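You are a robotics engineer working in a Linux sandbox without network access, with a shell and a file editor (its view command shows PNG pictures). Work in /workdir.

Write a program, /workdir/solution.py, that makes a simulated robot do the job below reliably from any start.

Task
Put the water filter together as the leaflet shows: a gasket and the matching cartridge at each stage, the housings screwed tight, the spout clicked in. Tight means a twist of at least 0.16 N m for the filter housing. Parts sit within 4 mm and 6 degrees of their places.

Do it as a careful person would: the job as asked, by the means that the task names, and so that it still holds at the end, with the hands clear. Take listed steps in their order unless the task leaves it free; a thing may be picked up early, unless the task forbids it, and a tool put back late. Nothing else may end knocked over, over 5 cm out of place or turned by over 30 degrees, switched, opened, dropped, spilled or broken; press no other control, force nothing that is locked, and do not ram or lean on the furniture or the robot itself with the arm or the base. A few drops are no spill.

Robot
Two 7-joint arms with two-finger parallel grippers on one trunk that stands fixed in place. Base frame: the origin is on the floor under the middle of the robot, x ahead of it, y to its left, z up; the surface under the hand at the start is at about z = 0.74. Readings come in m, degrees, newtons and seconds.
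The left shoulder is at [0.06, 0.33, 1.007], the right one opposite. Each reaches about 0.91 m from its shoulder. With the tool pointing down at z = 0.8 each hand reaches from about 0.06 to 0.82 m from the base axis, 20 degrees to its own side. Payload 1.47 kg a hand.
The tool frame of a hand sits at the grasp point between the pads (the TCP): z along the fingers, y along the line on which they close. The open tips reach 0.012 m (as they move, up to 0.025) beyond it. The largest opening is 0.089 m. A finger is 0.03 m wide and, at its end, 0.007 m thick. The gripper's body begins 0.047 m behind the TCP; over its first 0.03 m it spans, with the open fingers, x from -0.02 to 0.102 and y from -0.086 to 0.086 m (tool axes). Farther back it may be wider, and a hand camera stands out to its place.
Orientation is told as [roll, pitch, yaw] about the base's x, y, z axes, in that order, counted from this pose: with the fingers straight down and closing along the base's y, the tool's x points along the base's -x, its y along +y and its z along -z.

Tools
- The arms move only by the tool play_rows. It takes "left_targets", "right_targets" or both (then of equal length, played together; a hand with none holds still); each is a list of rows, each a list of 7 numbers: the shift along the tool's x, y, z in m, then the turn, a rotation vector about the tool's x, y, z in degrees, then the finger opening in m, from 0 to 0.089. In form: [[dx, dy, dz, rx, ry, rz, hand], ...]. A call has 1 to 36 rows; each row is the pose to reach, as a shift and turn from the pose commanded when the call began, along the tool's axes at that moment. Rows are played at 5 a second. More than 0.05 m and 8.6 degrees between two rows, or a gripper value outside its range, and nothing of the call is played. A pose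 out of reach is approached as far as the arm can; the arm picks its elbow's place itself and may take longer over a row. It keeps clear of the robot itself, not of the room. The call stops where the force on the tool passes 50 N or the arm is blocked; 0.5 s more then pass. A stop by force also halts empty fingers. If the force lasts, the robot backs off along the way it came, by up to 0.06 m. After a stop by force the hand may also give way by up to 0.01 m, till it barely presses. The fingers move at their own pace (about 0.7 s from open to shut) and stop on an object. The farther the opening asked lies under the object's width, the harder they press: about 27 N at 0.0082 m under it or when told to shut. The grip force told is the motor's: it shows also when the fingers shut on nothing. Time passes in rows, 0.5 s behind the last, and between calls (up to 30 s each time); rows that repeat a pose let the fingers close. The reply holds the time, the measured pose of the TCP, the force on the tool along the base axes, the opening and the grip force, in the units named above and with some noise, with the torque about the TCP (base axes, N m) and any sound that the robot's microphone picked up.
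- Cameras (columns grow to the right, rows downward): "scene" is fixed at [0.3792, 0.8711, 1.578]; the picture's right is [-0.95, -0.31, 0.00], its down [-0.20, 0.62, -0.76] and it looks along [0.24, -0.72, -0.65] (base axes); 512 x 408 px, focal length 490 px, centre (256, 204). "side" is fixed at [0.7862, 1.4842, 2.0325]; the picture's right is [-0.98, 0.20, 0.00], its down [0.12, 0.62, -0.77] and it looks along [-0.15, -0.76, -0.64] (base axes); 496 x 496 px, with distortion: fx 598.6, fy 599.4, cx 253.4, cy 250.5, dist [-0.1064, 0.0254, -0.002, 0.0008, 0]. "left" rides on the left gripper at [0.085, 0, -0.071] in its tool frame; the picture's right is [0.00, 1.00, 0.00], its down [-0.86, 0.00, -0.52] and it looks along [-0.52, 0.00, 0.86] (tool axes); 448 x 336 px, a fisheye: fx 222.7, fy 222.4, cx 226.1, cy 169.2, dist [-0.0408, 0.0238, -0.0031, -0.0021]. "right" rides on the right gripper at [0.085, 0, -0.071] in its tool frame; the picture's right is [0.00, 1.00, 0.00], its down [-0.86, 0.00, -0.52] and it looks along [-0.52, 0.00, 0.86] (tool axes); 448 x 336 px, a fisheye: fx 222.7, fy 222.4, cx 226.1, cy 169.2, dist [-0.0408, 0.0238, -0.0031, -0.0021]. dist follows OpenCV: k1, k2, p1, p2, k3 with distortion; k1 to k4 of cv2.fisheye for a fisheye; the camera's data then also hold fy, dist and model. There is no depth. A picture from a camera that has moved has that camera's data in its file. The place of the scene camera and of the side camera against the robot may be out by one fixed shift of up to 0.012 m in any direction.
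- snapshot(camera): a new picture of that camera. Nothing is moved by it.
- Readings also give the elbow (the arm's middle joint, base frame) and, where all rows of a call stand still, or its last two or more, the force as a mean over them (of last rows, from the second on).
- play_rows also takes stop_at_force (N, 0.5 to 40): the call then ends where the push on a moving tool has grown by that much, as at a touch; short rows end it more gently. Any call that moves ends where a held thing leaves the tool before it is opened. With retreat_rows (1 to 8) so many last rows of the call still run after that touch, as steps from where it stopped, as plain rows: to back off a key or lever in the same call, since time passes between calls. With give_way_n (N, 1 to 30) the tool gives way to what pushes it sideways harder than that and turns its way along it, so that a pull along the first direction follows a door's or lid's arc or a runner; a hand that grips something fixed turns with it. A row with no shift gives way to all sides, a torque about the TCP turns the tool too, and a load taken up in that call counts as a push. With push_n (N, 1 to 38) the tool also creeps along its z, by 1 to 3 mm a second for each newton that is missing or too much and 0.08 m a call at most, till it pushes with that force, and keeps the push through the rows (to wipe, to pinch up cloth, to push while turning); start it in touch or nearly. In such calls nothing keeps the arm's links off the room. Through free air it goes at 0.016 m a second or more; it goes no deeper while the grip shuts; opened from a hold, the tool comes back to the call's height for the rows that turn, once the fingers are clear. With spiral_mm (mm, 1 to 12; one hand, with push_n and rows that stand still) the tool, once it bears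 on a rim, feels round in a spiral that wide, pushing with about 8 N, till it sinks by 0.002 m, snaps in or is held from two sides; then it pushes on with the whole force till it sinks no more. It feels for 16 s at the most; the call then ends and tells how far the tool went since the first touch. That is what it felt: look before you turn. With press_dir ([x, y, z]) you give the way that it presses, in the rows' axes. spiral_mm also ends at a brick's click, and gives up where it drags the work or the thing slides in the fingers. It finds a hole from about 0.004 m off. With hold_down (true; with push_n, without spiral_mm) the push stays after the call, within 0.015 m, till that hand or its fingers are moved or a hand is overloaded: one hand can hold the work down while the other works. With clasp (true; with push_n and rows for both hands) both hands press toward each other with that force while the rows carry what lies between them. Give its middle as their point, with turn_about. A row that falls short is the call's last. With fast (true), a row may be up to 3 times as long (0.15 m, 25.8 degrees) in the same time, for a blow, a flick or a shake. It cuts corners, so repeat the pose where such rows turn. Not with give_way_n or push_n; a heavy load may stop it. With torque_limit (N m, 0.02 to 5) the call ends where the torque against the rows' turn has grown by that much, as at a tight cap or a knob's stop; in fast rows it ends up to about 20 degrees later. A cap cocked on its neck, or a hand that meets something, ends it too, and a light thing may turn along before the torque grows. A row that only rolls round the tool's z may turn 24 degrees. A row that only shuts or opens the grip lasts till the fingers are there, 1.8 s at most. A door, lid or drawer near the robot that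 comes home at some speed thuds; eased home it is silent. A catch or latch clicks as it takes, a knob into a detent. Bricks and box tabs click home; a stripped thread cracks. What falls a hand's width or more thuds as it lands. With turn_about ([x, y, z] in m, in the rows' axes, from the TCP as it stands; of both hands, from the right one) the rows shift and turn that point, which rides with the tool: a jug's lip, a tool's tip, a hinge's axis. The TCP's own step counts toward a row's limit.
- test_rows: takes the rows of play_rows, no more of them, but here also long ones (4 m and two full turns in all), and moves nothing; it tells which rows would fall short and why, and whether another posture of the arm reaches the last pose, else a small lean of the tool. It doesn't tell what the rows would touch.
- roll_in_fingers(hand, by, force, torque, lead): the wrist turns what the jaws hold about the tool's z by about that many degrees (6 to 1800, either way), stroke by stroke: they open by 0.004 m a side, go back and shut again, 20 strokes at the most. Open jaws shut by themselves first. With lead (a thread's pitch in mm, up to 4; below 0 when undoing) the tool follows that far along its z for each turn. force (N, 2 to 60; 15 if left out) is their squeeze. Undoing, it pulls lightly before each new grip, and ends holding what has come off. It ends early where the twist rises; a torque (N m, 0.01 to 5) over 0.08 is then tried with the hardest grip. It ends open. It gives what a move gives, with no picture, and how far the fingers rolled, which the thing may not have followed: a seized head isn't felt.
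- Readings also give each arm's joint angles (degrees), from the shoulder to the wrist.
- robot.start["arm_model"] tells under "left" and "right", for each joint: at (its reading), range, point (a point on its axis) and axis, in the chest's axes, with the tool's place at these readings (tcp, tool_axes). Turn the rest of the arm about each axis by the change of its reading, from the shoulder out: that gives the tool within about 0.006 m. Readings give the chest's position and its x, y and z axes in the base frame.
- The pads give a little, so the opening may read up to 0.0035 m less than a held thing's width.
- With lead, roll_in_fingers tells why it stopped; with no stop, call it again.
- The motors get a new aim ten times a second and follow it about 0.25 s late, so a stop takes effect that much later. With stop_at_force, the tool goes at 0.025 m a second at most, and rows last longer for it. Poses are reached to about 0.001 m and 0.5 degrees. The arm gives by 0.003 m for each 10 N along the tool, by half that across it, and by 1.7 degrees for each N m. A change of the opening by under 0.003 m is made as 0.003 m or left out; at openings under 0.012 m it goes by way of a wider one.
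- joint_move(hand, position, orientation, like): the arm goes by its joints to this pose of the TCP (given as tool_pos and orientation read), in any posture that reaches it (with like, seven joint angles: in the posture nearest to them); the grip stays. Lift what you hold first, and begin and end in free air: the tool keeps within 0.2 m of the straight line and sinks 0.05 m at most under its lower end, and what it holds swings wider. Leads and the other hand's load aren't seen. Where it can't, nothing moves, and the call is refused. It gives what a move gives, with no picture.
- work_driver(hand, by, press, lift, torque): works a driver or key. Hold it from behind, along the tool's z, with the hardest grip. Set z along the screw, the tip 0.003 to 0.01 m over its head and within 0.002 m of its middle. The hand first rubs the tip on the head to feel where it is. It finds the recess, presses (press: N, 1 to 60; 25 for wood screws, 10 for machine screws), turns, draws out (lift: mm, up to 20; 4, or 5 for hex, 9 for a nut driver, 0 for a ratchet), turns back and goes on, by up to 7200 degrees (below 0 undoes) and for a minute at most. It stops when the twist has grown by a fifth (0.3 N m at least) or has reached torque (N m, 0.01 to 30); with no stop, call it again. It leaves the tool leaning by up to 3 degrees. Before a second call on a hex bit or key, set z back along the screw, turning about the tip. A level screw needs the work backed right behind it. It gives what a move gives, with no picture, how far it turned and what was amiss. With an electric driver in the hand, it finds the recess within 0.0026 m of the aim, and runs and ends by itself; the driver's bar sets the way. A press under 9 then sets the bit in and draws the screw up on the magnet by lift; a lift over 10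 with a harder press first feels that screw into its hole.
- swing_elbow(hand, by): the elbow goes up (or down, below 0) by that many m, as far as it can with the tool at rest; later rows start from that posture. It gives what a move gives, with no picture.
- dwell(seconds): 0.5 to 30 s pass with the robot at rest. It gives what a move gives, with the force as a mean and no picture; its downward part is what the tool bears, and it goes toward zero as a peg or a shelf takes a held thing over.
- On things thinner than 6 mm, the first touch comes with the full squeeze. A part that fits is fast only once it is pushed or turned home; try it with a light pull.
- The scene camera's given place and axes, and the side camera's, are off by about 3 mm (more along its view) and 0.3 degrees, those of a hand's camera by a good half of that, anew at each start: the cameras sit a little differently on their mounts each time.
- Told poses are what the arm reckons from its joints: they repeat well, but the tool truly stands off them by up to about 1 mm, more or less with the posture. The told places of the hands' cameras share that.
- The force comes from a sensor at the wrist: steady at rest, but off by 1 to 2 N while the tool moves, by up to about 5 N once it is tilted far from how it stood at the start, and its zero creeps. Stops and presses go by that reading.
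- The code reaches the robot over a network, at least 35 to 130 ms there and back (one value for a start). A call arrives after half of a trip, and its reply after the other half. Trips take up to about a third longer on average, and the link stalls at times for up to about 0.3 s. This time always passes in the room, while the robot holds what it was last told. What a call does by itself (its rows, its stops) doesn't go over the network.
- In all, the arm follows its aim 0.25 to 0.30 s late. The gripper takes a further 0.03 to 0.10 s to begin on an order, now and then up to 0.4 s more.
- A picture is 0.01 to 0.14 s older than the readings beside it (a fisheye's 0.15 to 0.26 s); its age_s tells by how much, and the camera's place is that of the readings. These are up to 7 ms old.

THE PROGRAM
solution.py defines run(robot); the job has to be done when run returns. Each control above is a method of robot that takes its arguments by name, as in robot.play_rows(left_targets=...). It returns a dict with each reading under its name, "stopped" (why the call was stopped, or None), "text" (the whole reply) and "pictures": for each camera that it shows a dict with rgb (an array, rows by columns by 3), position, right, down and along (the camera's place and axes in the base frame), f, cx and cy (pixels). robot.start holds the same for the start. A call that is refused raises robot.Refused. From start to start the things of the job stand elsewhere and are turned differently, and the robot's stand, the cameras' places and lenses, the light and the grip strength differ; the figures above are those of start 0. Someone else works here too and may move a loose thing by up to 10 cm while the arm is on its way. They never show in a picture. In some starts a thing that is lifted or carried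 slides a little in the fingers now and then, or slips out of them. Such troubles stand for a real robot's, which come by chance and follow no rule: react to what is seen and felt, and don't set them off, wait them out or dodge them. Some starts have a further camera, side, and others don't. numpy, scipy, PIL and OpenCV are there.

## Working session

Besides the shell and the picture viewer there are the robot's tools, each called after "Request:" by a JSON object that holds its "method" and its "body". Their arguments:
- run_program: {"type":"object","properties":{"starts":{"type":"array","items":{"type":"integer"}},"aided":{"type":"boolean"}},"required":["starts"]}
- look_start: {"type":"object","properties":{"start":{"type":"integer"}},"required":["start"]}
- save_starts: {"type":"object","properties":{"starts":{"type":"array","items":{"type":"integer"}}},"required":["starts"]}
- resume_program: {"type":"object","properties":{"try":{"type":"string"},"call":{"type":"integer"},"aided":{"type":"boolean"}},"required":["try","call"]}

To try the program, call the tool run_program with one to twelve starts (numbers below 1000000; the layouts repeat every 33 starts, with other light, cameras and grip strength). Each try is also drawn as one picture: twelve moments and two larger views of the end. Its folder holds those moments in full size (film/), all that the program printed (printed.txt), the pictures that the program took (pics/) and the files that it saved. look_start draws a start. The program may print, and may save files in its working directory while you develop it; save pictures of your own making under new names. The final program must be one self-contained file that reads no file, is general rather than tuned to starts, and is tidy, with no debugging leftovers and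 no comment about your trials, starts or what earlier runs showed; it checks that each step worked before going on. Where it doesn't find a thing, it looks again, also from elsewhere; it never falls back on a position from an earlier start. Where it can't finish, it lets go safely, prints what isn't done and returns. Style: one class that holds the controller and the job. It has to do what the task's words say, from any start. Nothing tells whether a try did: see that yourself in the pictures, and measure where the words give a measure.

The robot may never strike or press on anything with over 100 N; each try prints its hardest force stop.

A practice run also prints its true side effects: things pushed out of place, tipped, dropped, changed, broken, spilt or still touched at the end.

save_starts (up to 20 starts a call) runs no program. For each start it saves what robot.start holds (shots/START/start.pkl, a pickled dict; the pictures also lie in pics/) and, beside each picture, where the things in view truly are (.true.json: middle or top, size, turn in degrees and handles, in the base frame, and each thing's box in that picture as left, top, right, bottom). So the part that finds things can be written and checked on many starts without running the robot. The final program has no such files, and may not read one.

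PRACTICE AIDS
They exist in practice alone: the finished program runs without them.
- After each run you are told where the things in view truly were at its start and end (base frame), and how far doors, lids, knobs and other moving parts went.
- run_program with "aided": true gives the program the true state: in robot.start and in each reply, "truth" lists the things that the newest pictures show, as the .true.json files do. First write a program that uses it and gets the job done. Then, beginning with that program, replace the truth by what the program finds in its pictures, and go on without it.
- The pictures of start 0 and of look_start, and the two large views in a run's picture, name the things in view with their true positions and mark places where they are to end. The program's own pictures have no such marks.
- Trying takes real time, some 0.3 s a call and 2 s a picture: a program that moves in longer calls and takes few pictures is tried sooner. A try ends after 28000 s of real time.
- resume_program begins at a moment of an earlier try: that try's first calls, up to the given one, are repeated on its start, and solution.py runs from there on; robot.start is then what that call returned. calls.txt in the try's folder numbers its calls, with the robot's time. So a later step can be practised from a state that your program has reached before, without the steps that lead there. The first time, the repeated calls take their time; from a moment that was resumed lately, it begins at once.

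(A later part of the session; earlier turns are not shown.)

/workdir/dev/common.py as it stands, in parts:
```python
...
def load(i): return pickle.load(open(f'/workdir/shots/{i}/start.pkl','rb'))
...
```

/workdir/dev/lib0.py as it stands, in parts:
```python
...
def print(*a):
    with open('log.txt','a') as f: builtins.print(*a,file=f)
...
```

```bash
cd /workdir && cat src/c_motion.py; ls dev src; cat dev/dbg.py; cat dev/survey.py
```

```text
class FilterAssembler:
    """The controller of both arms, what they see, and the job."""

    def __init__(self, robot):
        self.robot = robot
        self.readings = dict(robot.start)
        self.aim = {hand: self.pose(hand) for hand in HANDS}
        self.opening = {hand: WIDE_OPEN for hand in HANDS}
        self.load = {hand: None for hand in HANDS}
        self.mounting = {hand: np.zeros(6) for hand in HANDS}
        self.base = None
        self.table_middle = None
        self.trays = {}
        self.parts = []

    # ------------------------------------------------------------------ readings and rows

    def pose(self, hand):
        angles = Rotation.from_euler("xyz", self.readings[hand + "_orientation"], degrees=True)
        return np.array(self.readings[hand + "_tool_pos"], float), angles.as_matrix() @ FINGERS_DOWN

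    def gap(self, hand):
        return self.readings[hand + "_finger_gap"]

    def squeeze(self, hand):
        return self.readings[hand + "_finger_force"]

    def command(self, name, **arguments):
        reply = getattr(self.robot, name)(**arguments)
        self.readings.update(reply)
        return reply

    def rows(self, hand, poses):
        start, axes = self.aim[hand]
        rows, last = [], np.zeros(3)
        for p, frame in poses:
            swing = Rotation.from_matrix(axes.T @ frame).as_rotvec(degrees=True)
            last = min((swing, swing - 360 * unit(swing)), key=lambda v: np.linalg.norm(v - last))
            rows.append([*map(float, axes.T @ (p - start)), *map(float, last), float(self.opening[hand])])
        return rows

    def follow(self, hand, poses, **options):
        """Plays the poses as rows. The reply tells under "arrived" whether the last one was reached."""
        while True:
            rows = self.rows(hand, poses[:36])
            count = next((i for i, row in enumerate(rows) if np.linalg.norm(row[3:6]) > 165), len(rows))
            reply = self.command("play_rows", **{hand + "_targets": rows[:count]}, **options)
            self.aim[hand], poses = poses[count - 1], poses[count:]
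            reply["arrived"] = not reply["stopped"] and self.lag(hand) < 4
            if reply["stopped"] or "push_n" in options or self.lag(hand) > 1:
                self.aim[hand] = self.pose(hand)
            if not poses or not reply["arrived"]:
                return reply

    def lag(self, hand):
        """How far the tool stands from its aim, in millimetres or in degrees."""
        (p, frame), (aim, aim_frame) = self.pose(hand), self.aim[hand]
        return max(1000 * np.linalg.norm(p - aim), np.degrees(Rotation.from_matrix(frame.T @ aim_frame).magnitude()))

    def glide(self, hand, p=None, frame=None, step=0.03, rest=0, **options):
        """A short straight move, then `rest` rows standing still."""
        start, axes = self.aim[hand]
        shift = np.zeros(3) if p is None else p - start
        swing = np.zeros(3) if frame is None else Rotation.from_matrix(axes.T @ frame).as_rotvec()
        count = int(max(1, np.ceil(np.linalg.norm(shift) / step), np.ceil(np.degrees(np.linalg.norm(swing)) / 7)))
        poses = [(start + shift * t, axes @ Rotation.from_rotvec(swing * t).as_matrix())
                 for t in np.arange(1, count + 1) / count]
        return self.follow(hand, poses + poses[-1:] * rest, **options)

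    def shift(self, hand, by, **options):
        return self.glide(hand, self.aim[hand][0] + by, **options)

    def set_fingers(self, hand, opening, rest=2):
        self.opening[hand] = opening
        return self.glide(hand, rest=rest)

    def down(self, hand):
        """The way down in the tool's axes."""
        return [float(v) for v in -self.aim[hand][1][2]]

    # ------------------------------------------------------------------ reach and room

    @staticmethod
    def wrist(hand, p, fingers):
        """How far the arm is stretched, and the way from the tool's axis to the wrist joint."""
        arm = p - WRIST_LENGTH * fingers - SHOULDER[hand]
        inward = unit(np.cross(np.cross(UP, arm), fingers))
        return np.linalg.norm(arm + WRIST_OFFSET * inward, axis=-1), inward

    def reaches(self, hand, p, frame):
        return self.wrist(hand, p, frame[:, 2])[0] <= MAX_STRETCH

    def twist(self, hand, p, frame):
        """The roll of the tool against the arm; the last joint has its stops near 0 and 360."""
        inward = self.wrist(hand, p, frame[:, 2])[1]
        return np.degrees(np.arctan2(-np.cross(inward, frame[:, 0]) @ frame[:, 2], inward @ frame[:, 0])) % 360

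    def twist_now(self, hand):
        twist = self.twist(hand, *self.aim[hand])
        by_joint = 180 + self.readings[hand + "_joint angles"][6] * (1 if hand == "left" else -1)
        return twist + 360 * round((by_joint - twist) / 360)

    def clearance(self, hand, poses, opening=None, ignore=(), spheres=None):
        """The least room round the gripper and its load at each pose."""
        if spheres is None:
            spheres = gripper_spheres(self.opening[hand] if opening is None else opening)
            if self.load[hand]:
                spheres = np.vstack([spheres, part_spheres(self.load[hand])])
        frames = np.array([frame for _, frame in poses])
        points = np.array([p for p, _ in poses])[:, None] + spheres[:, :3] @ frames.transpose(0, 2, 1)
        return (self.room(points, ignore) - spheres[:, 3]).min(1)

    def room(self, points, ignore=()):
        """The distance from each point to the nearest thing that is known to be there."""
        boxes = [((TABLE_FRONT + 0.4, 0, TABLE - 0.4), 0, (0.4, 1, 0.4)),
                 ((LEAFLET_FOOT + 0.2, 0, TABLE), 0, (0.19, 0.3, 0.27))]
        cylinders = []
        if self.base is not None:
            boxes.append(((TABLE_FRONT + 0.5, self.table_middle - TABLE_HALF_WIDTH - 0.43, 1), 0, (0.42, 0.4, 1)))
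            if "base" not in ignore:
                boxes.append((self.on_base(0, TABLE), self.base[2], (*BASE_HALF, BASE_TOP - TABLE)))
                for y in STAGES:
                    cylinders += [(self.on_base(y, TABLE), self.on_base(y, BOSS_TOP), 0.022),
                                  (self.on_base(y, TABLE), self.on_base(y, SPIGOT_TOP), 0.006)]
                cylinders.append((self.on_base(SOCKET, TABLE), self.on_base(SOCKET, SOCKET_TOP), 0.012))
        for x, y, yaw in self.trays.values():
            boxes.append(((x, y, TABLE), yaw, (*TRAY_HALF, TRAY_FLOOR - TABLE)))
            corners = (np.array([[1, 1, 0], [1, -1, 0], [-1, -1, 0], [-1, 1, 0]]) * [*TRAY_HALF, 0]) @ turn(UP, -yaw)
            corners += [x, y, RIB_TOP - 0.003]
            cylinders += [(a, b, 0.003) for a, b in zip(corners, np.roll(corners, 1, 0))]
        for part in self.parts:
            if any(part is other for other in ignore):
                continue
            radius, length = SIZE[part.kind]
            if part.kind == "spout":
                line = part.foot + spout_line(6)[[0, 6, 7, 8, 9, 10, 11]] @ part.axes.T
                cylinders += [(a, b, TUBE_RADIUS + 0.002) for a, b in zip(line, line[1:])]
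                cylinders += [(line[-1], line[-1] - 0.015 * part.axes[:, 2], TUBE_RADIUS + 0.002),
                              (part.foot, along(part, 0.055), 0.012)]
            else:
                cylinders.append((part.foot, along(part, length), radius))
        return np.min([box_distance(points, *box) for box in boxes]
                      + [cylinder_distance(points, *cylinder) for cylinder in cylinders], 0)

    def on_base(self, y, z, x=0.0):
        return at_height(self.base, z) + turn(UP, self.base[2]) @ [x, y, 0]

    # ------------------------------------------------------------------ travelling

    def leg(self, hand, start, end, step, angle_step):
        """Evenly spaced poses from one (position, finger direction, twist) to another."""
        def poses_at(shares):
            p, fingers, twist = (a + (b - a) * shares[:, None] for a, b in zip(start, end))
            fingers = unit(fingers)
            inward = self.wrist(hand, p, fingers)[1]
            x = np.cos(np.radians(twist)) * inward - np.sin(np.radians(twist)) * np.cross(fingers, inward)
            return p, np.stack([x, np.cross(fingers, x), fingers], -1)

        shares = np.linspace(0, 1, 61)
        p, frames = poses_at(shares)
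        turns = np.degrees(Rotation.from_matrix(frames[:-1].transpose(0, 2, 1) @ frames[1:]).magnitude())
        effort = np.r_[0, np.cumsum(np.maximum(np.linalg.norm(p[1] - p[0]) / step, turns / angle_step) + 1e-9)]
        marks = np.linspace(0, effort[-1], int(np.ceil(effort[-1])) + 1)[1:]
        return list(zip(*poses_at(np.interp(marks, effort, shares))))

    def drawn_in(self, hand, p, fingers):
        """The point moved towards the shoulder until the arm reaches it."""
        while self.wrist(hand, p, fingers)[0] > MAX_STRETCH - 0.004:
            p = p + 0.005 * unit(at_height(SHOULDER[hand] - p, 0))
        return p

    def routes(self, hand, start, end):
        """Ways from start to end: straight, over the top, or round by the table's front."""
        yield [start, end]
        for height in max(start[0][2], end[0][2]) + np.array([0, 0.02, 0.04, 0.07, 0.1, 0.14, 0.18, 0.24]):
            first, last = [(self.drawn_in(hand, at_height(p, height), fingers), fingers, twist)
                           for p, fingers, twist in (start, end)]
            yield [start, first, last, end]
            before = [(np.array([min(p[0], TABLE_FRONT + 0.08), p[1], p[2]]), fingers, twist)
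                      for p, fingers, twist in (first, last)]
            yield [start, first, *before, last, end]

    def route_is_free(self, hand, route, margin):
        ends = [self.clearance(hand, self.leg(hand, stop, stop, 1, 1))[0] - 0.001 for stop in (route[0], route[-1])]
        for a, b in zip(route, route[1:]):
            poses = self.leg(hand, a, b, 0.012, 5)
            if self.wrist(hand, np.array([p for p, _ in poses]), np.array([f[:, 2] for _, f in poses]))[0].max() \
                    > MAX_STRETCH + 0.004:
                return False
            needed = np.full(len(poses), margin)
            for stop, room in zip((route[0], route[-1]), ends):
                sideways = np.array([np.linalg.norm((p - stop[0])[:2]) for p, _ in poses])
                needed = np.minimum(needed, room + 0.2 * sideways)
            if (self.clearance(hand, poses) < needed).any():
                return False
        return True

    def arm_can(self, hand, poses):
        picks = np.unique(np.linspace(0, len(poses) - 1, 30).round().astype(int))
        reply = self.robot.test_rows(**{hand + "_targets": self.rows(hand, [poses[i] for i in picks])})
        if "fall short" in reply["text"]: log("TEST", reply["text"][-400:])
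        return "fall short" not in reply["text"]

    def travel(self, hand, p, frame, margin=0.015):
        """Takes the tool to the pose by a way that is free and in reach. Tells whether it got there."""
        now = self.twist_now(hand)
        twist = self.twist(hand, p, frame)
        twists = sorted((t for t in (twist - 360, twist, twist + 360) if -10 < t < 370), key=lambda t: abs(t - now))
        start = (self.aim[hand][0], self.aim[hand][1][:, 2], now)
        for twist in twists:
            free = (route for route in self.routes(hand, start, (p, frame[:, 2], twist))
                    if self.route_is_free(hand, route, margin))
            for route, _ in zip(free, range(3)):
                poses = []
                for a, b in zip(route, route[1:]):
                    if np.linalg.norm(a[0] - b[0]) > 1e-4 or a[2] != b[2] or b is route[-1]:
                        poses += self.leg(hand, a, b, 0.032 if self.load[hand] else 0.045, 8)
                        poses.append(poses[-1])
                if self.arm_can(hand, poses):
                    return self.follow(hand, poses)["arrived"]
        return False

    def swing_to(self, hand, p, frame):
        """Goes to the pose by the joints, into the posture with the elbow on top. Only for free air."""
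        side = 1 if hand == "left" else -1
        like = [-side * bearing(p - SHOULDER[hand]), 25, 0, 90, 0, 65, side * (self.twist(hand, p, frame) - 180)]
        angles = Rotation.from_matrix(frame @ FINGERS_DOWN).as_euler("xyz", degrees=True)
        try:
            reply = self.command("joint_move", hand=hand, position=[float(v) for v in p],
                                 orientation=[float(v) for v in angles], like=[float(v) for v in like])
        except self.robot.Refused:
            return False
        self.aim[hand] = (p, frame)
        if reply["stopped"] or self.lag(hand) > 1:
            self.aim[hand] = self.pose(hand)
        return not reply["stopped"]

    def park(self, hand):
        if np.linalg.norm(self.aim[hand][0] - PARKING[hand]) > 0.02:
            twist = np.clip(self.twist_now(hand), 30, 330)
            self.travel(hand, PARKING[hand], tool_frame(bearing(PARKING[hand] - SHOULDER[hand]) + twist))

    def work_with(self, hand):
        """Makes room for this hand."""
        self.park(HANDS[1 - HANDS.index(hand)])

    def view_pose(self, hand, target, yaw, distance, steepness):
        """A pose from which the camera sees the target from `steepness` above the level, clear of the fingers."""
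        frame = tool_frame(yaw, max(0.0, 90 - steepness - 20))
        eye = target + distance * (np.sin(np.radians(steepness)) * UP - np.cos(np.radians(steepness)) * heading(yaw))
        return eye - frame @ [0.085, 0, -0.071], frame
dev:
cam.py
colstat.py
common.py
dbg.py
ds.py
exp1.py
exp10.py
exp11.py
exp12.py
exp2.py
exp3.py
exp4.py
exp5.py
exp6.py
exp7.py
exp8.py
exp9.py
lg.sh
lib0.py
mont.py
pv.py
survey.py
t1.py
t2.py
t3.py
t4.py
t5.py
t6.py
t7.py
t8.py
up.py
z1.py

src:
a_head.py
b_vision.py
c_motion.py


import pickle, builtins, time
def log(*a):
    with open('log.txt','a') as f: builtins.print(*a,file=f)
np.set_printoptions(precision=4,suppress=True,linewidth=200)
def truth_parts(T):
    out=[]
    for t in T:
        n=t['name']; c=np.array(t['centre'],float)
        k=next((k for k in SIZE if k in n),None)
        if k is None: continue
        if k=='spout': out.append(new_part(k,at_height(c,t['foot_top_z'][0])+0.030*heading(t['yaw']+90),turn(UP,t['yaw']+90)))
        elif t['tilt']<45: out.append(new_part(k,c-UP*SIZE[k][1]/2))
        else: out.append(new_part(k,at_height(c,0.744)))
    return out
class S(FilterAssembler):
    n=0; T={}
    def snap(s,h,tag):
        r=s.robot.snapshot(camera=h); p=r['pictures'][h]; s.readings.update(r)
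        s.data.append(dict(tag=tag,hand=h,pic=p,pose=s.pose(h),gap=s.gap(h),truth=r.get('truth'),q=s.readings[h+'_joint angles']))
        s.seen=r.get('truth') or []
        return s.seen
    def go(s,h,p,R,tag):
        if not s.reaches(h,p,R): p=s.drawn_in(h,p,R[:,2])
        t=time.process_time(); ok=s.travel(h,p,R); log(tag,ok,p,round(s.twist(h,p,R)),s.readings[h+'_joint angles'],'lag %.2f'%s.lag(h),'cpu %.1f'%(time.process_time()-t),s.readings['time_s'])
        if ok: return s.snap(h,tag)
        pass
        return []
def run(robot):
    log(time.time())
    s=S(robot); s.data=[]
    try: survey(s)
    finally: log(time.time()); pickle.dump(s.data,open('data.pkl','wb'))
def survey(s):
    s.park('left'); s.park('right')
    h='right'; T=s.go(h,np.array([0.48,-0.10,1.03]),tool_frame(0,12),'find')
    b=[t for t in T if 'base' in t['name']][0]; s.base=np.array([*b['centre'][:2],0.]); by=s.table_middle=b['centre'][1]
    for h,sg in (('right',-1),('left',1)):
        s.work_with(h)
        if h=='left': s.go(h,np.array([0.48,0.10,1.03]),tool_frame(0,12),'find')
        C=np.array([0.70,by+sg*0.34,0.77]); A={}
        for yaw in (-50,-18,25) if h=='right' else (50,18,-25):
            p,R=s.view_pose(h,C,yaw,0.34,62); 
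            for t in s.go(h,p,R,'over'): A[(t['name'],tuple(t['centre']))]=t
        P=[q for q in truth_parts(A.values()) if (q.foot[1]-by)*sg>0]; s.parts+=P
        if h=='right':
            sp=[q for q in P if q.kind=='spout'][0]
            for yaw in (80,-80,180):
                p,R=s.view_pose(h,along(sp,0.1),yaw,0.24,68); p[2]=max(p[2],0.975); s.go(h,p,R,'spout')
        for q in P:
            if q.kind=='spout': continue
            az=bearing(q.foot-SHOULDER[h])
            for dz,yaw,lean in product((0,0.03,0.06),(0,) if q.kind=='gasket' else (az+20,az-20,az+60,az-60),(0,15)):
                p=along(q,SIZE[q.kind][1]+0.05+dz); R=tool_frame(yaw,lean)
                if s.reaches(h,p,R) and s.clearance(h,[(p,R)])[0]>0.02: s.go(h,p,R,'hover '+q.kind); break
        p=np.array([0.62,by+sg*0.05,0.925]); az=bearing(p-SHOULDER[h])
        tw=(20,100,180,260,340)
        tw=tw if s.twist_now(h)<180 else tw[::-1]
        s.travel(h,p,tool_frame(az+tw[0]))
        for t in tw:
            ok=s.swing_to(h,p,tool_frame(az+t)); s.snap(h,'cal'); log('cal',ok,s.readings[h+'_joint angles'],s.pose(h)[0],s.readings['time_s'])
        if h=='left':
            p,R=s.view_pose(h,s.on_base(0.03,0.757,-0.045),0,0.22,40); s.go(h,p,R,'label')
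```

```bash
cd /workdir && cat dev/pv.py dev/ds.py; echo ------; cat dev/t2.py | head -80; echo -----; cat dev/t3.py | head -80; echo ----; cat dev/t7.py dev/t8.py; cat dev/lg.sh; ls runs | tail -30
```

```text
import sys,time; sys.path.insert(0,'/workdir/dev')
from ds import *
exec(open('/workdir/src/a_head.py').read()+open('/workdir/src/b_vision.py').read())
np.set_printoptions(precision=3,suppress=True,linewidth=220)
def V(d): return new_view(d['hand'],d['pic'],d['pose'],d['gap'])
def cmap(v):
    m=v.maps; im=m['white'][...,None]*[255,255,255]+m['green'][...,None]*[0,160,0]+m['red'][...,None]*[255,0,0]+m['blue'][...,None]*[0,0,255]+m['black'][...,None]*[200,0,200]
    return im*(0.4+0.6*v.free[...,None])+(1-v.free[...,None])*40
def masked(v): return v.rgb*(0.6+0.4*v.free[...,None])+(1-v.free[...,None])*[0,0,70]
def draw(v,parts,sc=2,shape=None,im=None):
    im=cv2.resize(np.clip(v.rgb if im is None else im,0,255).astype(np.uint8),None,fx=sc,fy=sc,interpolation=cv2.INTER_CUBIC)
    for p in parts:
        P,o,sh=outline(SHAPES[p.kind] if shape is None else shape,p.foot,p.axes,v.eye)
        for u in project(v,P[sh]): cv2.circle(im,tuple(int(round(x*16)) for x in (u+0.5)*sc-0.5),16,(0,255,255),-1,cv2.LINE_AA,4)
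    return im
def tbase(D):
    b=[t for t in alltruth(D) if 'base' in t['name']][0]; return new_part('base',at_height(b['centre'],TABLE))
def tparts(D):
    out=[]
    for t in alltruth(D):
        n=t['name']; c=np.array(t['centre'],float)
        k=next((k for k in list(SIZE)+['tray','base'] if k in n),None)
        if k is None: continue
        if k=='spout': p=new_part(k,at_height(c,t['foot_top_z'][0])+0.031*heading(t['yaw']+90),turn(UP,t['yaw']+90)@turn([0,-1,0],2))
        elif k in('tray','base'): p=new_part(k,at_height(c,TABLE),turn(UP,t['yaw']+90))
        else: p=new_part(k,c-UP*SIZE[k][1]/2)
        p.tilt=t['tilt']; out.append(p)
    return out
def calviews(D):
    vs=[V(d) for d in D]
    for v,d in zip(vs,D): v.tag=d['tag']
    for h in HANDS:
        b=tbase(D); c=[v for v in vs if v.hand==h and v.tag in('cal','find')]
        m=refine(b,c,(.01,.01,.0007,.2,.2,3),reaches=(8,5,3,2,2),camera_spread=1)
        for v in vs:
            if v.hand==h and v.tag not in('cal','find'): remount(v,m)
    return vs
def ptilt(p): return angle_between(p.axes[:,2],UP)
def oldview(f):
    d=pickle.load(open('/workdir/runs/'+f+'.pkl','rb')); st=d['state']; e=np.array(d['pic']['position'])
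    h=min(HANDS,key=lambda h:np.linalg.norm(e-st[h+'_tool_pos']))
    pose=(np.array(st[h+'_tool_pos']),Rotation.from_euler('xyz',st[h+'_orientation'],degrees=True).as_matrix()@FINGERS_DOWN)
    v=new_view(h,d['pic'],pose,st[h+'_finger_gap']); v.gap=st[h+'_finger_gap']; v.truth=d['truth']; return v
import pickle,glob,cv2,numpy as np,sys
RUNS=sorted(glob.glob('/workdir/runs/021_*'))+['/workdir/runs/020_start2']
def load(r): return pickle.load(open(r+'/data.pkl','rb'))
def alltruth(D):
    A={}
    for d in D:
        for t in d['truth'] or []: A[(t['name'],tuple(t['centre']))]=t
    return list(A.values())
def mont(ims,nc,out,sc=1.0,tags=None,rot=True):
    L=[]
    for k,im in enumerate(ims):
        if im.ndim==2: im=np.dstack([im]*3)
        im=np.clip(im,0,255).astype(np.uint8)[:,:,::-1]
        if rot: im=im[::-1,::-1]
        im=cv2.resize(im.copy(),None,fx=sc,fy=sc,interpolation=cv2.INTER_AREA if sc<1 else cv2.INTER_CUBIC)
        if tags: cv2.putText(im,str(tags[k]),(3,14),0,0.5,(0,255,255),1)
        L.append(im)
    H=max(i.shape[0] for i in L); W=max(i.shape[1] for i in L)
    L=[cv2.copyMakeBorder(i,0,H-i.shape[0],0,W-i.shape[1],0) for i in L]
    while len(L)%nc: L.append(L[0]*0)
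    cv2.imwrite(out,np.vstack([np.hstack(L[k:k+nc]) for k in range(0,len(L),nc)]))
if __name__=='__main__':
    D=load(sys.argv[1]); idx=eval(sys.argv[2]) if len(sys.argv)>2 else range(len(D)); sc=float(sys.argv[3]) if len(sys.argv)>3 else 0.7
    mont([D[i]['pic']['rgb'] for i in idx],int(1950/448/sc),'/workdir/view/v1.png',sc,[f"{i} {D[i]['tag']}" for i in idx])
------
from pv import *
import copy
DS=[load(r) for r in RUNS]
VS=[(D,h,[V(d) for d in D if d['hand']==h and d['tag'] in('cal','label','find')]) for D in DS for h in HANDS]
for hx,hy,top,r,dc in eval(sys.argv[1]):
    sh=box_shape(np.array([hx,hy]),top,r); sh=sh[(sh[:,8]+sh[:,11])>0] if len(sys.argv)>2 else sh; O=[]
    for D,h,vs in VS:
        vs=[copy.copy(v) for v in vs]; [setattr(v,"centre",v.centre+dc) for v in vs]; b=tbase(D); t0=b.foot.copy()
        m=refine(b,vs,(.01,.01,.0007,.2,.2,3),reaches=(8,5,3,2,2),camera_spread=1,shape=sh)
        O.append(np.r_[(b.foot-t0)*1000,m[:3]*1000,np.degrees(m[3:]),b.dbg[0],b.dbg[1],b.dbg[3]])
    O=np.array(O); print(hx,hy,top,r,'\n  ',O.mean(0),'\n  ',O.std(0))
-----
from pv import *
kinds=sys.argv[1].split(',')
for r in RUNS:
    D=load(r); vs=calviews(D); TP=tparts(D); by=tbase(D).foot[1]
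    for kind in kinds:
      for h,sg in (('left',1),('right',-1)):
        if kind!='tray' and (h=='right')!=(kind in('housing','spout','base')): continue
        views=[v for v in vs if v.hand==h and v.tag in (('find',) if kind=='base' else ('over',))]
        lo,hi=((.5,-.25),(.8,.25)) if kind=='base' else ((.47,by+sg*.35-.19),(.84,by+sg*.35+.19))
        t=time.process_time(); G=guesses(kind,views,lo,hi); t=time.process_time()-t
        out=[];kept=[]
        for s,p in G:
            if any(np.linalg.norm(middle(p)-middle(q))<.03 for q in kept): continue
            kept.append(p); T=[q for q in TP if q.kind==kind]; e=min(np.linalg.norm(middle(p)-middle(q)) for q in T)
            out.append('%.2f(%d,%d)'%(s,e*1000,ptilt(p)))
            if len(kept)>(4 if kind in('gasket','housing') else 2): break
        print(r[-7:],kind[:4],'%.1fs'%t,*out)
----
from pv import *
ims=[]
for r in RUNS:
    D=load(r); vs=calviews(D); TP=tparts(D); by=tbase(D).foot[1]
    views=[v for v in vs if v.hand=='right' and v.tag=='over']
    G=guesses('housing',views,(.47,by-.54),(.84,by-.16))
    for q in TP:
        if q.kind!='housing' or q.tilt<45: continue
        p=[p for s,p in G if np.linalg.norm(middle(p)-middle(q))<.008][0]; refine(p,views,(.005,.005,.003,4,4,6))
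        hv=[v for v in vs if v.tag=='hover housing' and np.linalg.norm((v.pose[0]-middle(p))[:2])<.02]
        f=lambda vv:'%.1f/%.1f'%(1000*ribbing(p,vv,.112),1000*ribbing(p,vv,.009))
        print(r[-7:],'yaw %d tilt %.1f'%(bearing(p.axes[:,2]),ptilt(p)),'over',f(views),[f([v]) for v in views],'hover',f(hv))
        v=hv[0]; u=(project(v,middle(p))*2).astype(int); ims.append(draw(v,[p],2)[max(u[1]-150,0):u[1]+150,max(u[0]-150,0):u[0]+150])
mont(ims,6,'/workdir/view/v1.png')
from pv import *
def tool(v,p): return ((p.foot-v.pose[0])@v.pose[1]*1000).round(1), (np.degrees(Rotation.from_matrix(v.pose[1].T@p.axes@FINGERS_DOWN).as_rotvec())).round(1)
for run in ('011_start0','011_start6'):
  for g in range(3):
    v=oldview(f'{run}/g{g}_2'); s=f'gap {v.gap} '
    best=[]
    for a in np.arange(.030,.040,.001):
        p=new_part('gasket',v.pose[0]+v.pose[1]@[0,0,.0185],v.pose[1]@FINGERS_DOWN); sh=ring_shape(a,v.gap/2-.0022)
        refine(p,[v],(.004,.002,.0003,2,2,2),frame=v.pose[1],shape=sh); best.append((p.dbg[1],a,tool(v,p),p.dbg))
    print(s,min(best,key=lambda b:b[0])[1:3])
    v=oldview(f'{run}/g{g}_3'); p=new_part('gasket',v.pose[0]+v.pose[1]@[0,0,.0185],v.pose[1]@FINGERS_DOWN)
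    refine(p,[v],(.004,.002,.003,3,6,2),frame=v.pose[1]); print('    round',v.gap,tool(v,p),np.array(p.dbg))
    v=oldview(f'{run}/g{g}_5'); c=min((t['centre'] for t in v.truth if 'gasket' in t['name']),key=lambda c:np.linalg.norm(c-v.pose[0])); p=new_part('gasket',at_height(v.pose[0],.773))
    refine(p,[v],(.003,.003,.004,8,8,1),reaches=(8,5,3,2)); print('    after',c,(middle(p)*1000).round(1),round(ptilt(p),1),np.array(p.dbg))
# ribs
D=load('../runs/021_start3'); vs=calviews(D); by=tbase(D).foot[1]; views=[v for v in vs if v.hand=='right' and v.tag=='over']
p=guesses('housing',views,(.47,by-.54),(.84,by-.16))[0][1]; refine(p,views,(.005,.005,.003,4,4,6))
for v in views:
    t=bearing((v.eye-along(p,.112))@p.axes)+np.arange(-50,51,2.); sh=np.log(sample(v.rgb,project(v,along(p,.112)+.0285*heading(t)@p.axes.T)).mean(-1)); sh-=gaussian_filter1d(sh,5)
    print([int(abs((sh*np.hanning(51))@np.exp(1j*n*np.radians(t)))*100) for n in range(12,30,2)])
ims=[]
for r in RUNS[:8]:
    D=load(r); v=calviews(D)[-1]; b=tbase(D); refine(b,[v],(.003,.003,.001,.1,.1,1))
    Y,Z=np.meshgrid(np.arange(.1625,-.1625,-.0005),np.arange(.033,0,-.0005)); P=b.foot+np.stack([Y*0-.045,Y,Z],-1)@b.axes.T; u=project(v,P)
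    ims+=[sample(v.rgb,u),sample(v.maps['black'],u)[...,None]*[255,0,0]+sample(v.maps['blue'],u)[...,None]*[0,255,255]]
mont(ims,2,'../view/v1.png',rot=False)
#!/bin/bash
for d in $(ls -dt /workdir/runs/* | head -${1:-1} | tac); do echo $d; sed -e 's/ t [0-9.]* p//' -e 's/stop stopped in row/STOP/' -e 's/array(//g' -e 's/  */ /g' -e 's/(left hand): the force on the tool changed by as much.*/force/' -e 's/(right hand): the force on the tool changed by as much.*/force/' $d/log.txt | cut -c1-${2:-220}; done
010_start0
010_start17
011_start0
011_start6
012_start0
013_start0
014_start0
015_start0
016_start0
017_start0
018_start0
019_start1
019_start17
019_start8
020_start13
020_start17
020_start2
020_start8
021_start10
021_start13
021_start14
021_start17
021_start18
021_start28
021_start3
021_start30
021_start31
021_start4
021_start5
021_start8
```

View /workdir/start0/pics/000_scene.png

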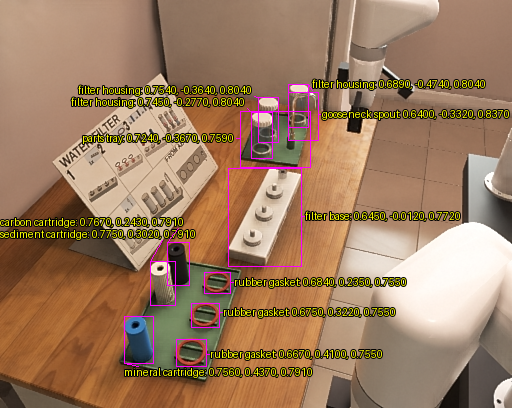

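```bash
cd /workdir && ls shots/0 shots/0/pics; cat dev/common.py | head -40; python3 - <<'E'
import json,glob,numpy as np
for s in range(33):
    A={}
    for f in glob.glob(f'shots/{s}/**/*.true.json',recursive=True):
        d=json.load(open(f))
        d=d if isinstance(d,list) else d.get('things',d)
        for t in d:
            c=t.get('centre') or t.get('middle')
            A[(t['name'],tuple(c))]=t
    if s==0: print(list(A.values())[:2])
    def f(k): return ' '.join('(%.2f %.2f%s)'%(c[0],c[1],'L' if t.get('tilt',0)>45 else '') for (n,c),t in sorted(A.items(),key=lambda e:e[0]) if k in n)
    print(s,'B',f('base'),'G',f('gasket'),'C',f('cartridge'),'H',f('housing'),'S',f('spout'),[round(t['yaw']) for (n,c),t in A.items() if 'tray' in n])
E
```

```text
shots/0:
pics
start.pkl

shots/0/pics:
000_left.json
000_left.png
000_left.true.json
000_right.json
000_right.png
000_right.true.json
000_scene.json
000_scene.png
000_scene.true.json
000_side.json
000_side.png
000_side.true.json
import pickle,json,glob
def load(i): return pickle.load(open(f'/workdir/shots/{i}/start.pkl','rb'))
def truth(i):
    th={}
    for f in glob.glob(f'/workdir/shots/{i}/pics/*.true.json'):
        for t in json.load(open(f))['things']:
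            th[(t['name'],tuple(t['centre']))]=t
    return [th[k] for k in sorted(th)]
[{'name': 'rubber gasket', 'centre': [0.667, 0.41, 0.755], 'size': [0.055, 0.055, 0.004], 'yaw': -85.0, 'tilt': 0, 'foot_top_z': [0.753, 0.757]}, {'name': 'sediment cartridge', 'centre': [0.775, 0.302, 0.791], 'size': [0.035, 0.035, 0.095], 'yaw': 160.0, 'tilt': 0, 'foot_top_z': [0.744, 0.839]}]
0 B (0.65 -0.01) G (0.67 0.41) (0.68 0.32) (0.68 0.23) C (0.77 0.24) (0.76 0.44) (0.78 0.30) H (0.69 -0.47) (0.74 -0.28) (0.75 -0.36) S (0.64 -0.33) [-84]
1 B (0.65 -0.01) G (0.66 0.45) (0.66 0.36) (0.67 0.27) C (0.73 0.27) (0.75 0.40) (0.76 0.33) H (0.71 -0.24L) (0.74 -0.35) (0.77 -0.43) S (0.63 -0.32) []
2 B (0.65 0.09) G (0.66 0.49) (0.67 0.32) (0.67 0.41) C (0.76 0.31) (0.75 0.49) (0.73 0.38) H (0.73 -0.14) (0.74 -0.33) (0.76 -0.23L) S (0.62 -0.21) [-90]
3 B (0.65 0.09) G (0.65 0.51) (0.65 0.42) (0.66 0.34) C (0.72 0.37) (0.73 0.54) (0.74 0.43) H (0.68 -0.33L) (0.75 -0.29) (0.76 -0.20) S (0.65 -0.23) [-96]
4 B (0.65 0.09) G (0.66 0.35) (0.66 0.44) (0.66 0.52) C (0.74 0.35) (0.73 0.51) (0.74 0.44) H (0.71 -0.37L) (0.75 -0.28) (0.75 -0.19) S (0.64 -0.23) []
5 B (0.65 -0.01) G (0.66 0.23) (0.66 0.32) (0.66 0.40) C (0.72 0.21) (0.75 0.38) (0.74 0.31) H (0.71 -0.43L) (0.76 -0.38) (0.80 -0.29) S (0.66 -0.30) [-90, -107]
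6 B (0.65 -0.01) G (0.68 0.23) (0.69 0.32) (0.69 0.41) C (0.77 0.23) (0.77 0.40) (0.77 0.32) H (0.74 -0.44) (0.76 -0.26) (0.77 -0.36) S (0.65 -0.30) []
7 B (0.65 -0.01) G (0.65 0.24) (0.66 0.33) (0.67 0.41) C (0.76 0.25) (0.73 0.40) (0.74 0.32) H (0.75 -0.35) (0.75 -0.26) (0.79 -0.45) S (0.63 -0.33) []
8 B  G (0.66 0.34) (0.68 0.43) (0.69 0.52) C (0.75 0.33) (0.78 0.50) (0.76 0.39) H (0.74 -0.34) (0.74 -0.25) (0.75 -0.16) S (0.64 -0.20) []
9 B (0.65 0.04) G (0.68 0.29) (0.69 0.37) (0.69 0.46) C (0.76 0.31) (0.77 0.46) (0.77 0.37) H (0.71 -0.29L) (0.73 -0.38) (0.73 -0.20) S (0.62 -0.25) [-92]
10 B  G (0.66 0.24) (0.66 0.33) (0.67 0.42) C (0.74 0.23) (0.75 0.41) (0.73 0.34) H (0.74 -0.43) (0.76 -0.35) (0.76 -0.25) S (0.65 -0.28) []
11 B  G (0.65 0.32) (0.66 0.40) (0.68 0.49) C (0.76 0.33) (0.77 0.51) (0.76 0.41) H (0.67 -0.40) (0.75 -0.32) (0.77 -0.23) S (0.65 -0.26) []
12 B (0.65 -0.06) G (0.66 0.20) (0.67 0.28) (0.67 0.37) C (0.75 0.21) (0.76 0.38) (0.73 0.30) H (0.73 -0.48) (0.73 -0.39) (0.74 -0.29) S (0.62 -0.35) []
13 B (0.65 -0.01) G (0.66 0.23) (0.66 0.32) (0.66 0.40) C (0.75 0.23) (0.75 0.40) (0.73 0.28) H (0.69 -0.43L) (0.73 -0.23L) (0.74 -0.33) S (0.63 -0.28) [-91]
14 B  G (0.67 0.22) (0.67 0.31) (0.67 0.40) C (0.75 0.22) (0.75 0.40) (0.73 0.31) H (0.75 -0.23) (0.76 -0.33) (0.76 -0.42) S (0.64 -0.30) []
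15 B  G (0.64 0.50) (0.66 0.41) (0.69 0.33) C (0.74 0.40) (0.73 0.55) (0.71 0.46) H (0.75 -0.34) (0.75 -0.25) (0.75 -0.16) S (0.64 -0.20) []
16 B  G (0.67 0.46) (0.67 0.37) (0.67 0.28) C (0.76 0.31) (0.75 0.46) (0.75 0.37) H (0.75 -0.20) (0.75 -0.28) (0.75 -0.37) S (0.64 -0.24) []
17 B (0.65 -0.11) G (0.66 0.13) (0.66 0.22) (0.66 0.30) C (0.75 0.13) (0.73 0.27) (0.73 0.21) H (0.74 -0.54) (0.75 -0.45) (0.76 -0.36) S (0.64 -0.40) [-90]
18 B  G (0.65 0.35) (0.65 0.26) (0.66 0.17) C (0.72 0.19) (0.74 0.35) (0.75 0.29) H (0.71 -0.51L) (0.75 -0.32) (0.75 -0.41) S (0.64 -0.38) []
19 B (0.65 0.04) G (0.66 0.29) (0.67 0.38) (0.67 0.46) C (0.75 0.28) (0.75 0.46) (0.73 0.34) H (0.64 -0.41) (0.74 -0.34) (0.77 -0.25) S (0.64 -0.28) [-104]
20 B (0.65 -0.01) G (0.65 0.25) (0.66 0.33) (0.67 0.42) C (0.74 0.21) (0.74 0.40) (0.74 0.33) H (0.74 -0.34) (0.74 -0.25) (0.76 -0.43) S (0.62 -0.32) [-96, -80]
21 B (0.65 -0.01) G (0.66 0.22) (0.66 0.30) (0.66 0.39) C (0.76 0.24) (0.73 0.38) (0.74 0.30) H (0.73 -0.26L) (0.73 -0.43) (0.73 -0.34) S (0.62 -0.30) [-90]
22 B  G (0.66 0.23) (0.66 0.32) (0.66 0.40) C (0.73 0.30) (0.75 0.40) (0.77 0.35) H (0.65 -0.43) (0.69 -0.36L) (0.77 -0.28) S (0.65 -0.29) []
23 B (0.65 -0.01) G (0.66 0.40) (0.67 0.31) (0.67 0.22) C (0.77 0.22) (0.75 0.40) (0.76 0.33) H (0.67 -0.42L) (0.74 -0.29) (0.74 -0.37) S (0.63 -0.34) [-89]
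24 B  G (0.67 0.28) (0.68 0.36) (0.70 0.45) C (0.75 0.26) (0.79 0.40) (0.77 0.35) H (0.74 -0.34) (0.75 -0.43) (0.75 -0.25) S (0.64 -0.29) []
25 B (0.65 -0.01) G (0.66 0.43) (0.67 0.34) (0.67 0.25) C (0.76 0.26) (0.76 0.46) (0.76 0.32) H (0.66 -0.45) (0.71 -0.25L) (0.74 -0.35) S (0.64 -0.30) [-86]
26 B (0.65 -0.01) G (0.67 0.40) (0.67 0.32) (0.68 0.23) C (0.76 0.23) (0.75 0.43) (0.77 0.37) H (0.72 -0.46L) (0.75 -0.39) (0.75 -0.30) S (0.64 -0.34) []
27 B  G (0.66 0.25) (0.66 0.34) (0.67 0.42) C (0.75 0.22) (0.73 0.38) (0.74 0.31) H (0.72 -0.34L) (0.73 -0.43) (0.73 -0.25) S (0.62 -0.30) []
28 B  G (0.66 0.24) (0.67 0.33) (0.67 0.42) C (0.73 0.26) (0.75 0.41) (0.73 0.34) H (0.72 -0.26L) (0.74 -0.45L) (0.75 -0.35) S (0.63 -0.33) []
29 B (0.65 -0.01) G (0.67 0.23) (0.67 0.32) (0.68 0.40) C (0.77 0.24) (0.75 0.36) (0.76 0.31) H (0.72 -0.44L) (0.74 -0.28) (0.74 -0.36) S (0.63 -0.33) [-94, -87]
30 B (0.65 -0.01) G (0.66 0.26) (0.67 0.35) (0.67 0.44) C (0.75 0.26) (0.77 0.46) (0.75 0.35) H (0.71 -0.47L) (0.72 -0.29L) (0.74 -0.38) S (0.63 -0.35) [-92]
31 B  G (0.65 0.14) (0.66 0.23) (0.67 0.31) C (0.71 0.14) (0.75 0.31) (0.75 0.23) H (0.69 -0.51L) (0.74 -0.34) (0.74 -0.43) S (0.63 -0.39) []
32 B  G (0.66 0.18) (0.67 0.27) (0.68 0.35) C (0.74 0.17) (0.76 0.34) (0.75 0.26) H (0.69 -0.42L) (0.75 -0.31) (0.76 -0.49) S (0.64 -0.36) []
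```

```bash
cd /workdir && python3 - <<'E'
import pickle
s=pickle.load(open('shots/0/start.pkl','rb'))
for h in ('left','right'):
    print([j['range'] for j in s['arm_model'][h]['joints']] if 'joints' in s['arm_model'][h] else s['arm_model'][h])
E
sed -n 1,200p dev/exp12.py | cut -c1-260; grep -n "roll_in\|push_n" dev/exp*.py | cut -c1-260
```

```text
{'at': [-42.37, -14.84, -3.09, 124.36, -0.84, 70.46, 134.91], 'range': [[-175.0, 175.0], [-116.0, 118.0], [-175.0, 175.0], [-3.0, 181.0], [-175.0, 175.0], [-95.0, 178.0], [-175.0, 175.0]], 'point': [[0.06, 0.33, 0.0], [0.06, 0.33, 0.0], [0.0046, 0.2794, 0.2832], [0.0401, 0.3157, 0.2967], [0.2855, 0.5634, 0.2551], [0.2855, 0.5634, 0.2551], [0.3392, 0.6172, 0.1581]], 'axis': [[0.0, 0.0, -1.0], [-0.6739, 0.7388, 0.0], [0.1892, 0.1726, -0.9666], [-0.7114, 0.7026, -0.0138], [-0.6655, -0.6673, 0.3344], [-0.7081, 0.7062, 0.0], [0.0, 0.0, 1.0]], 'slides': [False, False, False, False, False, False, False], 'tcp': [0.3392, 0.6172, 0.0083], 'tool_axes': [[-1.0, 0.0002, 0.0], [0.0002, 1.0, 0.0], [0.0, 0.0, -1.0]]}
{'at': [22.48, -3.88, 2.7, 116.73, 0.26, 67.14, -154.88], 'range': [[-175.0, 175.0], [-116.0, 118.0], [-175.0, 175.0], [-3.0, 181.0], [-175.0, 175.0], [-95.0, 178.0], [-175.0, 175.0]], 'point': [[0.06, -0.33, 0.0], [0.06, -0.33, 0.0], [0.0417, -0.3376, 0.2923], [0.0891, -0.3153, 0.2959], [0.402, -0.1684, 0.2343], [0.402, -0.1684, 0.2343], [0.4708, -0.1361, 0.1373]], 'axis': [[0.0, 0.0, 1.0], [-0.3823, 0.924, 0.0], [-0.0626, -0.0259, 0.9977], [-0.4254, 0.905, -0.0032], [0.8345, 0.3909, -0.3884], [-0.4238, 0.9058, 0.0009], [-0.0003, 0.0009, -1.0]], 'slides': [False, False, False, False, False, False, False], 'tcp': [0.4708, -0.136, -0.0125], 'tool_axes': [[-1.0, 0.0008, 0.0003], [0.0008, 1.0, 0.0009], [-0.0003, 0.0009, -1.0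]]}
def run(robot):
    c=Ctl(robot); h='right'
    c.move(h,[0.5,-0.12,1.0],yawR(0))
    c.jm('left',[0.5,0.14,1.08],-90,-80); c.snap('left','s0')
    c.move(h,R=yawR(-90)); c.snap('left','s1')
    c.move(h,grip=0.066,hold=2); c.snap('left','s2')
    c.move(h,grip=0.04,hold=2); c.snap('left','s3')
    c.move(h,R=yawR(-179)); c.move(h,R=yawR(-270)); c.snap('left','s4')
    c.move(h,grip=0.089,hold=2); c.snap('left','s5')
    c.snap('scene','sc'); c.snap('side','sd')
dev/exp11.py:8:    c.move(h,hold=5,push_n=20); c.show(h,'push %s'%(c.near(h,n)[1],))
dev/exp6.py:34:            r=c.move(h,hold=5,push_n=8,spiral_mm=5,press_dir=[float(v) for v in d]); c.show(h,'spiral %s'%(near(n),))
dev/exp8.py:35:        r=c.move(h,R=c.cmd[h][1]@Rot.from_euler('z',20,degrees=True).as_matrix(),push_n=5,torque_limit=0.2); c.show(h,'turn %s'%(c.near(h,n),))
dev/exp9.py:7:    c.move(h,hold=2,push_n=15)
```

```bash
cd /workdir && cat dev/exp8.py dev/exp9.py dev/exp10.py dev/exp11.py | cut -c1-230; cat dev/exp5.py | cut -c1-230; cat runs/013_start0/log.txt | tail -25 | cut -c1-330
```

```text
def run(robot):
    c=Ctl(robot); h='left'
    by=c.tr('base')[0][0][1]
    G=sorted(c.tr('gasket'),key=lambda t:t[0][1])
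    C={n:c.tr(n)[0][0] for n in ('sediment','carbon','mineral')}
    H=sorted(c.tr('housing'),key=lambda t:-t[0][1])
    c.move('right',[0.42,-0.36,1.02],yawR(-30))
    i=2; g=G[0]
    x,y,_=g[0]; yaw=g[1]+90
    c.jm(h,[x-0.03,y,0.90],yaw); c.move(h,[x,y,0.82],grip=0.063); c.move(h,[x,y,0.7715]); c.move(h,grip=0.032,hold=3); c.show(h,'grip')
    c.rel(h,[0,0,0.07])
    bx,byy=0.645,by+0.118-0.088*i
    y2=yaw if c.last['left_joint angles'][6]<0 else c.az(h,[bx,byy])-20
    c.move(h,[bx,byy,0.845],yawR(y2))
    c.move(h,[bx,byy,0.80],stop_at_force=5); c.show(h,'g')
    c.move(h,grip=0.062,hold=3);  c.rel(h,[0,0,0.09]); c.snap(h,'g'); print('up',c.near(h,'gasket'))
    n='mineral'
    x,y,_=C[n]; yaw=c.az(h,C[n])+15
    c.jm(h,[x-0.05,y,0.93],yaw,-15); c.move(h,[x,y,0.88],grip=0.045); c.move(h,[x,y,0.834]); c.move(h,grip=0.02,hold=3); c.show(h,'grip')
    c.rel(h,[0,0,0.13]); print(c.near(h,n))
    c.move(h,[bx,byy,0.95]); c.snap(h,'c2'); print(c.near(h,n))
    c.move(h,[bx,byy,0.90])
    r=c.move(h,[bx,byy,0.87],stop_at_force=4,step=0.002); c.show(h,'z %s'%(c.near(h,n),))
    c.move(h,grip=0.05,hold=2); c.rel(h,[0,0,0.06]); c.snap(h,'c5'); print('up',c.near(h,n),c.tr('base'))
    c.move(h,[0.45,0.35,1.0],yawR(0))
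    h='right'; n='housing'
    x,y,_=H[0][0]
    c.jm(h,[x-0.03,y,0.97],-20); c.move(h,[x,y,0.90],grip=0.075); c.snap(h,'h0'); c.move(h,[x,y,0.853]); c.show(h,'at'); c.move(h,grip=0.04,hold=3); c.show(h,'grip'); c.snap(h,'h1')
    c.rel(h,[0,0,0.06]); c.move(h,[x-0.02,y+0.05,1.01]); c.show(h,'lift %s'%(c.near(h,n),))
    c.move(h,[bx,byy,1.01]); c.snap(h,'h2'); c.show(h,'over %s'%(c.near(h,n),))
    c.move(h,[bx,byy,0.92],stop_at_force=4); c.show(h,'z %s'%(c.near(h,n),)); c.snap(h,'h3')
    c.move(h,[bx,byy,0.88],stop_at_force=4,step=0.002); c.show(h,'z %s'%(c.near(h,n),)); c.snap(h,'h4')
    print(c.last['text'])
    for k in range(14):
        r=c.move(h,R=c.cmd[h][1]@Rot.from_euler('z',20,degrees=True).as_matrix(),push_n=5,torque_limit=0.2); c.show(h,'turn %s'%(c.near(h,n),))
        if r['stopped']: break
    c.snap(h,'h5'); print(c.tr('base'),c.tr('gasket'))
def run(robot):
    c=Ctl(robot); h='right'; n='housing'; c.grip[h]=0.072
    c.snap(h,'h0')
    for k in range(2): c.move(h,R=c.cmd[h][1]@Rot.from_euler('z',-125,degrees=True).as_matrix(),astep=20)
    c.show(h,'back')
    c.move(h,grip=0.04,hold=3); c.show(h,'grip')
    c.move(h,hold=2,push_n=15)
    for k in range(36):
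        R=c.cmd[h][1]@Rot.from_euler('z',7,degrees=True).as_matrix()
        r=c.move(h,R=R,hold=2); print(c.near(h,n)[1],c.tr('base')[0][1],r['right_orientation'][2],r['right_wrist_force'],r['right_ft_torque'][2],[l for l in r['text'].split('\n') if not l.startswith(('left','right','chest','time_s
        if abs(c.tr('base')[0][1]+90)>8: break
def run(robot):
    c=Ctl(robot); h='right'; n='spout'
    by=c.tr('base')[0][0][1]
    s=c.tr(n)[0]; yaw=s[1]+90; u=np.array([np.cos(np.radians(yaw)),np.sin(np.radians(yaw)),0])
    P=np.array(s[0])+u*0.028
    # side views of the spout
    c.jm(h,[P[0]-0.03,P[1]-0.02,1.02],-80); c.snap(h,'v0')
    c.move(h,[P[0]-0.03,P[1]-0.07,0.98],rpy2R([0,-30,-80])); c.snap(h,'v1')
    c.move(h,[P[0]-0.03,P[1]-0.02,1.02],yawR(-80))
    c.jm(h,[P[0]-0.03,P[1],1.02],yaw); c.snap(h,'v2')
    G=P-u*0.012
    c.move(h,[G[0],G[1],0.97],grip=0.04); c.snap(h,'v3')
    c.move(h,[G[0],G[1],0.915]); c.snap(h,'v4'); c.move(h,grip=0.0,hold=3); c.show(h,'grip %s'%(c.near(h,n),)); c.snap(h,'v5')
    c.rel(h,[0,0,0.07],step=0.02); c.show(h,'lift %s'%(c.near(h,n),)); c.snap(h,'v6')
    c.move(h,[0.645-0.012,by-0.133,0.975],yawR(0)); c.show(h,'over %s'%(c.near(h,n),)); c.snap(h,'v7')
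    c.jm('left',[0.60,by+0.02,0.90],-75,-35); c.snap('left','w0')
    c.jm('left',[0.52,by-0.06,0.84],-30,-45); c.snap('left','w1')
    c.rel(h,[0,0,-0.05],stop_at_force=3,step=0.002); c.show(h,'down %s'%(c.near(h,n),)); c.snap(h,'v8'); c.snap('left','w2')
def run(robot):
    c=Ctl(robot); h='right'; n='spout'; c.grip[h]=0.0
    c.snap(h,'a')
    for k in range(22):
        r=c.rel(h,[0,0,-0.001],hold=1); c.show(h,'%s'%(c.near(h,n)[1],))
        if r['right_wrist_force'][2]>30: break
    c.snap('left','w0')
    c.move(h,hold=5,push_n=20); c.show(h,'push %s'%(c.near(h,n)[1],))
    c.snap('left','w1')
    for k in range(8):
        r=c.rel(h,[0,0,0.0012],hold=1); c.show(h,'%s'%(c.near(h,n)[1],))
        if r['right_wrist_force'][2]<-5: break
    c.move(h,grip=0.03,hold=2); c.rel(h,[0,0,0.06]); c.snap(h,'b'); c.snap('left','w2'); print(c.tr(n))
def run(robot):
    c=Ctl(robot); h='left'
    def test(h,p,R):
        p0,Ra=c.cmd[h]; d=Ra.T@(np.array(p)-p0); rv=Rot.from_matrix(Ra.T@R).as_rotvec(degrees=True)
        r=robot.test_rows(**{h+'_targets':[[*map(float,d),*map(float,rv),0.05]]}); print('TEST',p,R2rpy(R).round(),{k:v for k,v in r.items() if k not in ('truth',)})
    c.move(h,[0.66,0.3,0.86],yawR(0)); print(c.last['text'])
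    test(h,[0.645,0.018,0.86],yawR(0))
    test(h,[0.645,0.018,0.86],yawR(-40))
    test(h,[0.645,-0.07,0.86],yawR(-50))
    test(h,[0.645,-0.17,0.86],yawR(-50))
    r=c.move(h,[0.645,0.018,0.86],yawR(0)); print(r['text'])
    c.sync(h)
    r=c.move(h,[0.60,0.25,0.95],yawR(-30)); print(r['text'])
    r=robot.joint_move(hand=h,position=[0.60,0.25,0.95],orientation=[0,0,-30],like=[8,20,0,90,0,70,160]); c.take(r); c.sync(h); print(r['text'])
    r=robot.joint_move(hand=h,position=[0.60,0.25,0.95],orientation=[0,0,20],like=[8,20,0,90,0,70,-160]); c.take(r); c.sync(h); print(r['text'])
    r=c.move('right',[0.45,-0.35,1.0],yawR(-30)); print(r['text'])
    r=c.move(h,[0.645,-0.07,0.86],yawR(0)); print(r['text'])
    c.snap('scene','s'); c.snap('side','s2')
    r=c.move(h,[0.645,-0.10,0.86],yawR(0)); print(r['text'])
left_tool_pos: [0.4501, 0.3505, 1.0004]
left_orientation: [-0.1, -0.3, -0.1]
left_wrist_force: [0.3, -0.1, 0.1]
left_mean force: [0.34, -0.06, 0.17]
left_ft_torque: [0.01, 0.05, 0.0]
left_finger_gap: 0.0496
left_finger_force: 0.0
left_joint angles: [27.2, -18.8, -27.0, 128.4, -8.9, 68.5, -175.3]
left_elbow: [0.0258, 0.3739, 1.2989]
right_tool_pos: [0.6455, -0.0709, 0.8881]
right_orientation: [0.2, 0.1, 162.9]
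right_wrist_force: [0.0, 0.0, 0.0]
right_mean force: [-0.02, 0.11, -0.05]
right_ft_torque: [0.01, -0.01, 0.0]
right_finger_gap: 0.0712
right_finger_force: 0.0
right_joint angles: [23.7, 37.7, 0.4, 76.8, -0.5, 65.5, 41.3]
right_elbow: [0.2621, -0.2409, 1.2071]
chest position: [0.0, 0.0001, 1.0071]
chest axes: [[1.0, 0.0, 0.0], [0.0, 1.0, 0.0], [0.0, 0.0, 1.0]]
fingers rolled: 1.0
strokes: 2
stopped: the twist at the wrist rose to the torque asked for
['stopped', 'text', 'time_s', 'left_tool_pos', 'left_orientation', 'left_wrist_force', 'left_mean force', 'left_ft_torque', 'left_finger_gap', 'left_finger_force', 'left_joint angles', 'left_elbow', 'right_tool_pos', 'right_orientation', 'right_wrist_force', 'right_mean force', 'right_ft_torque', 'right_finger_gap', 'right_finge
[([0.645, -0.012, 0.772], -91.0, 0)] [([0.667, 0.41, 0.755], -85.0, 0), ([0.675, 0.322, 0.755], -85.0, 0), ([0.643, -0.07, 0.775], -85.0, 0)]
```

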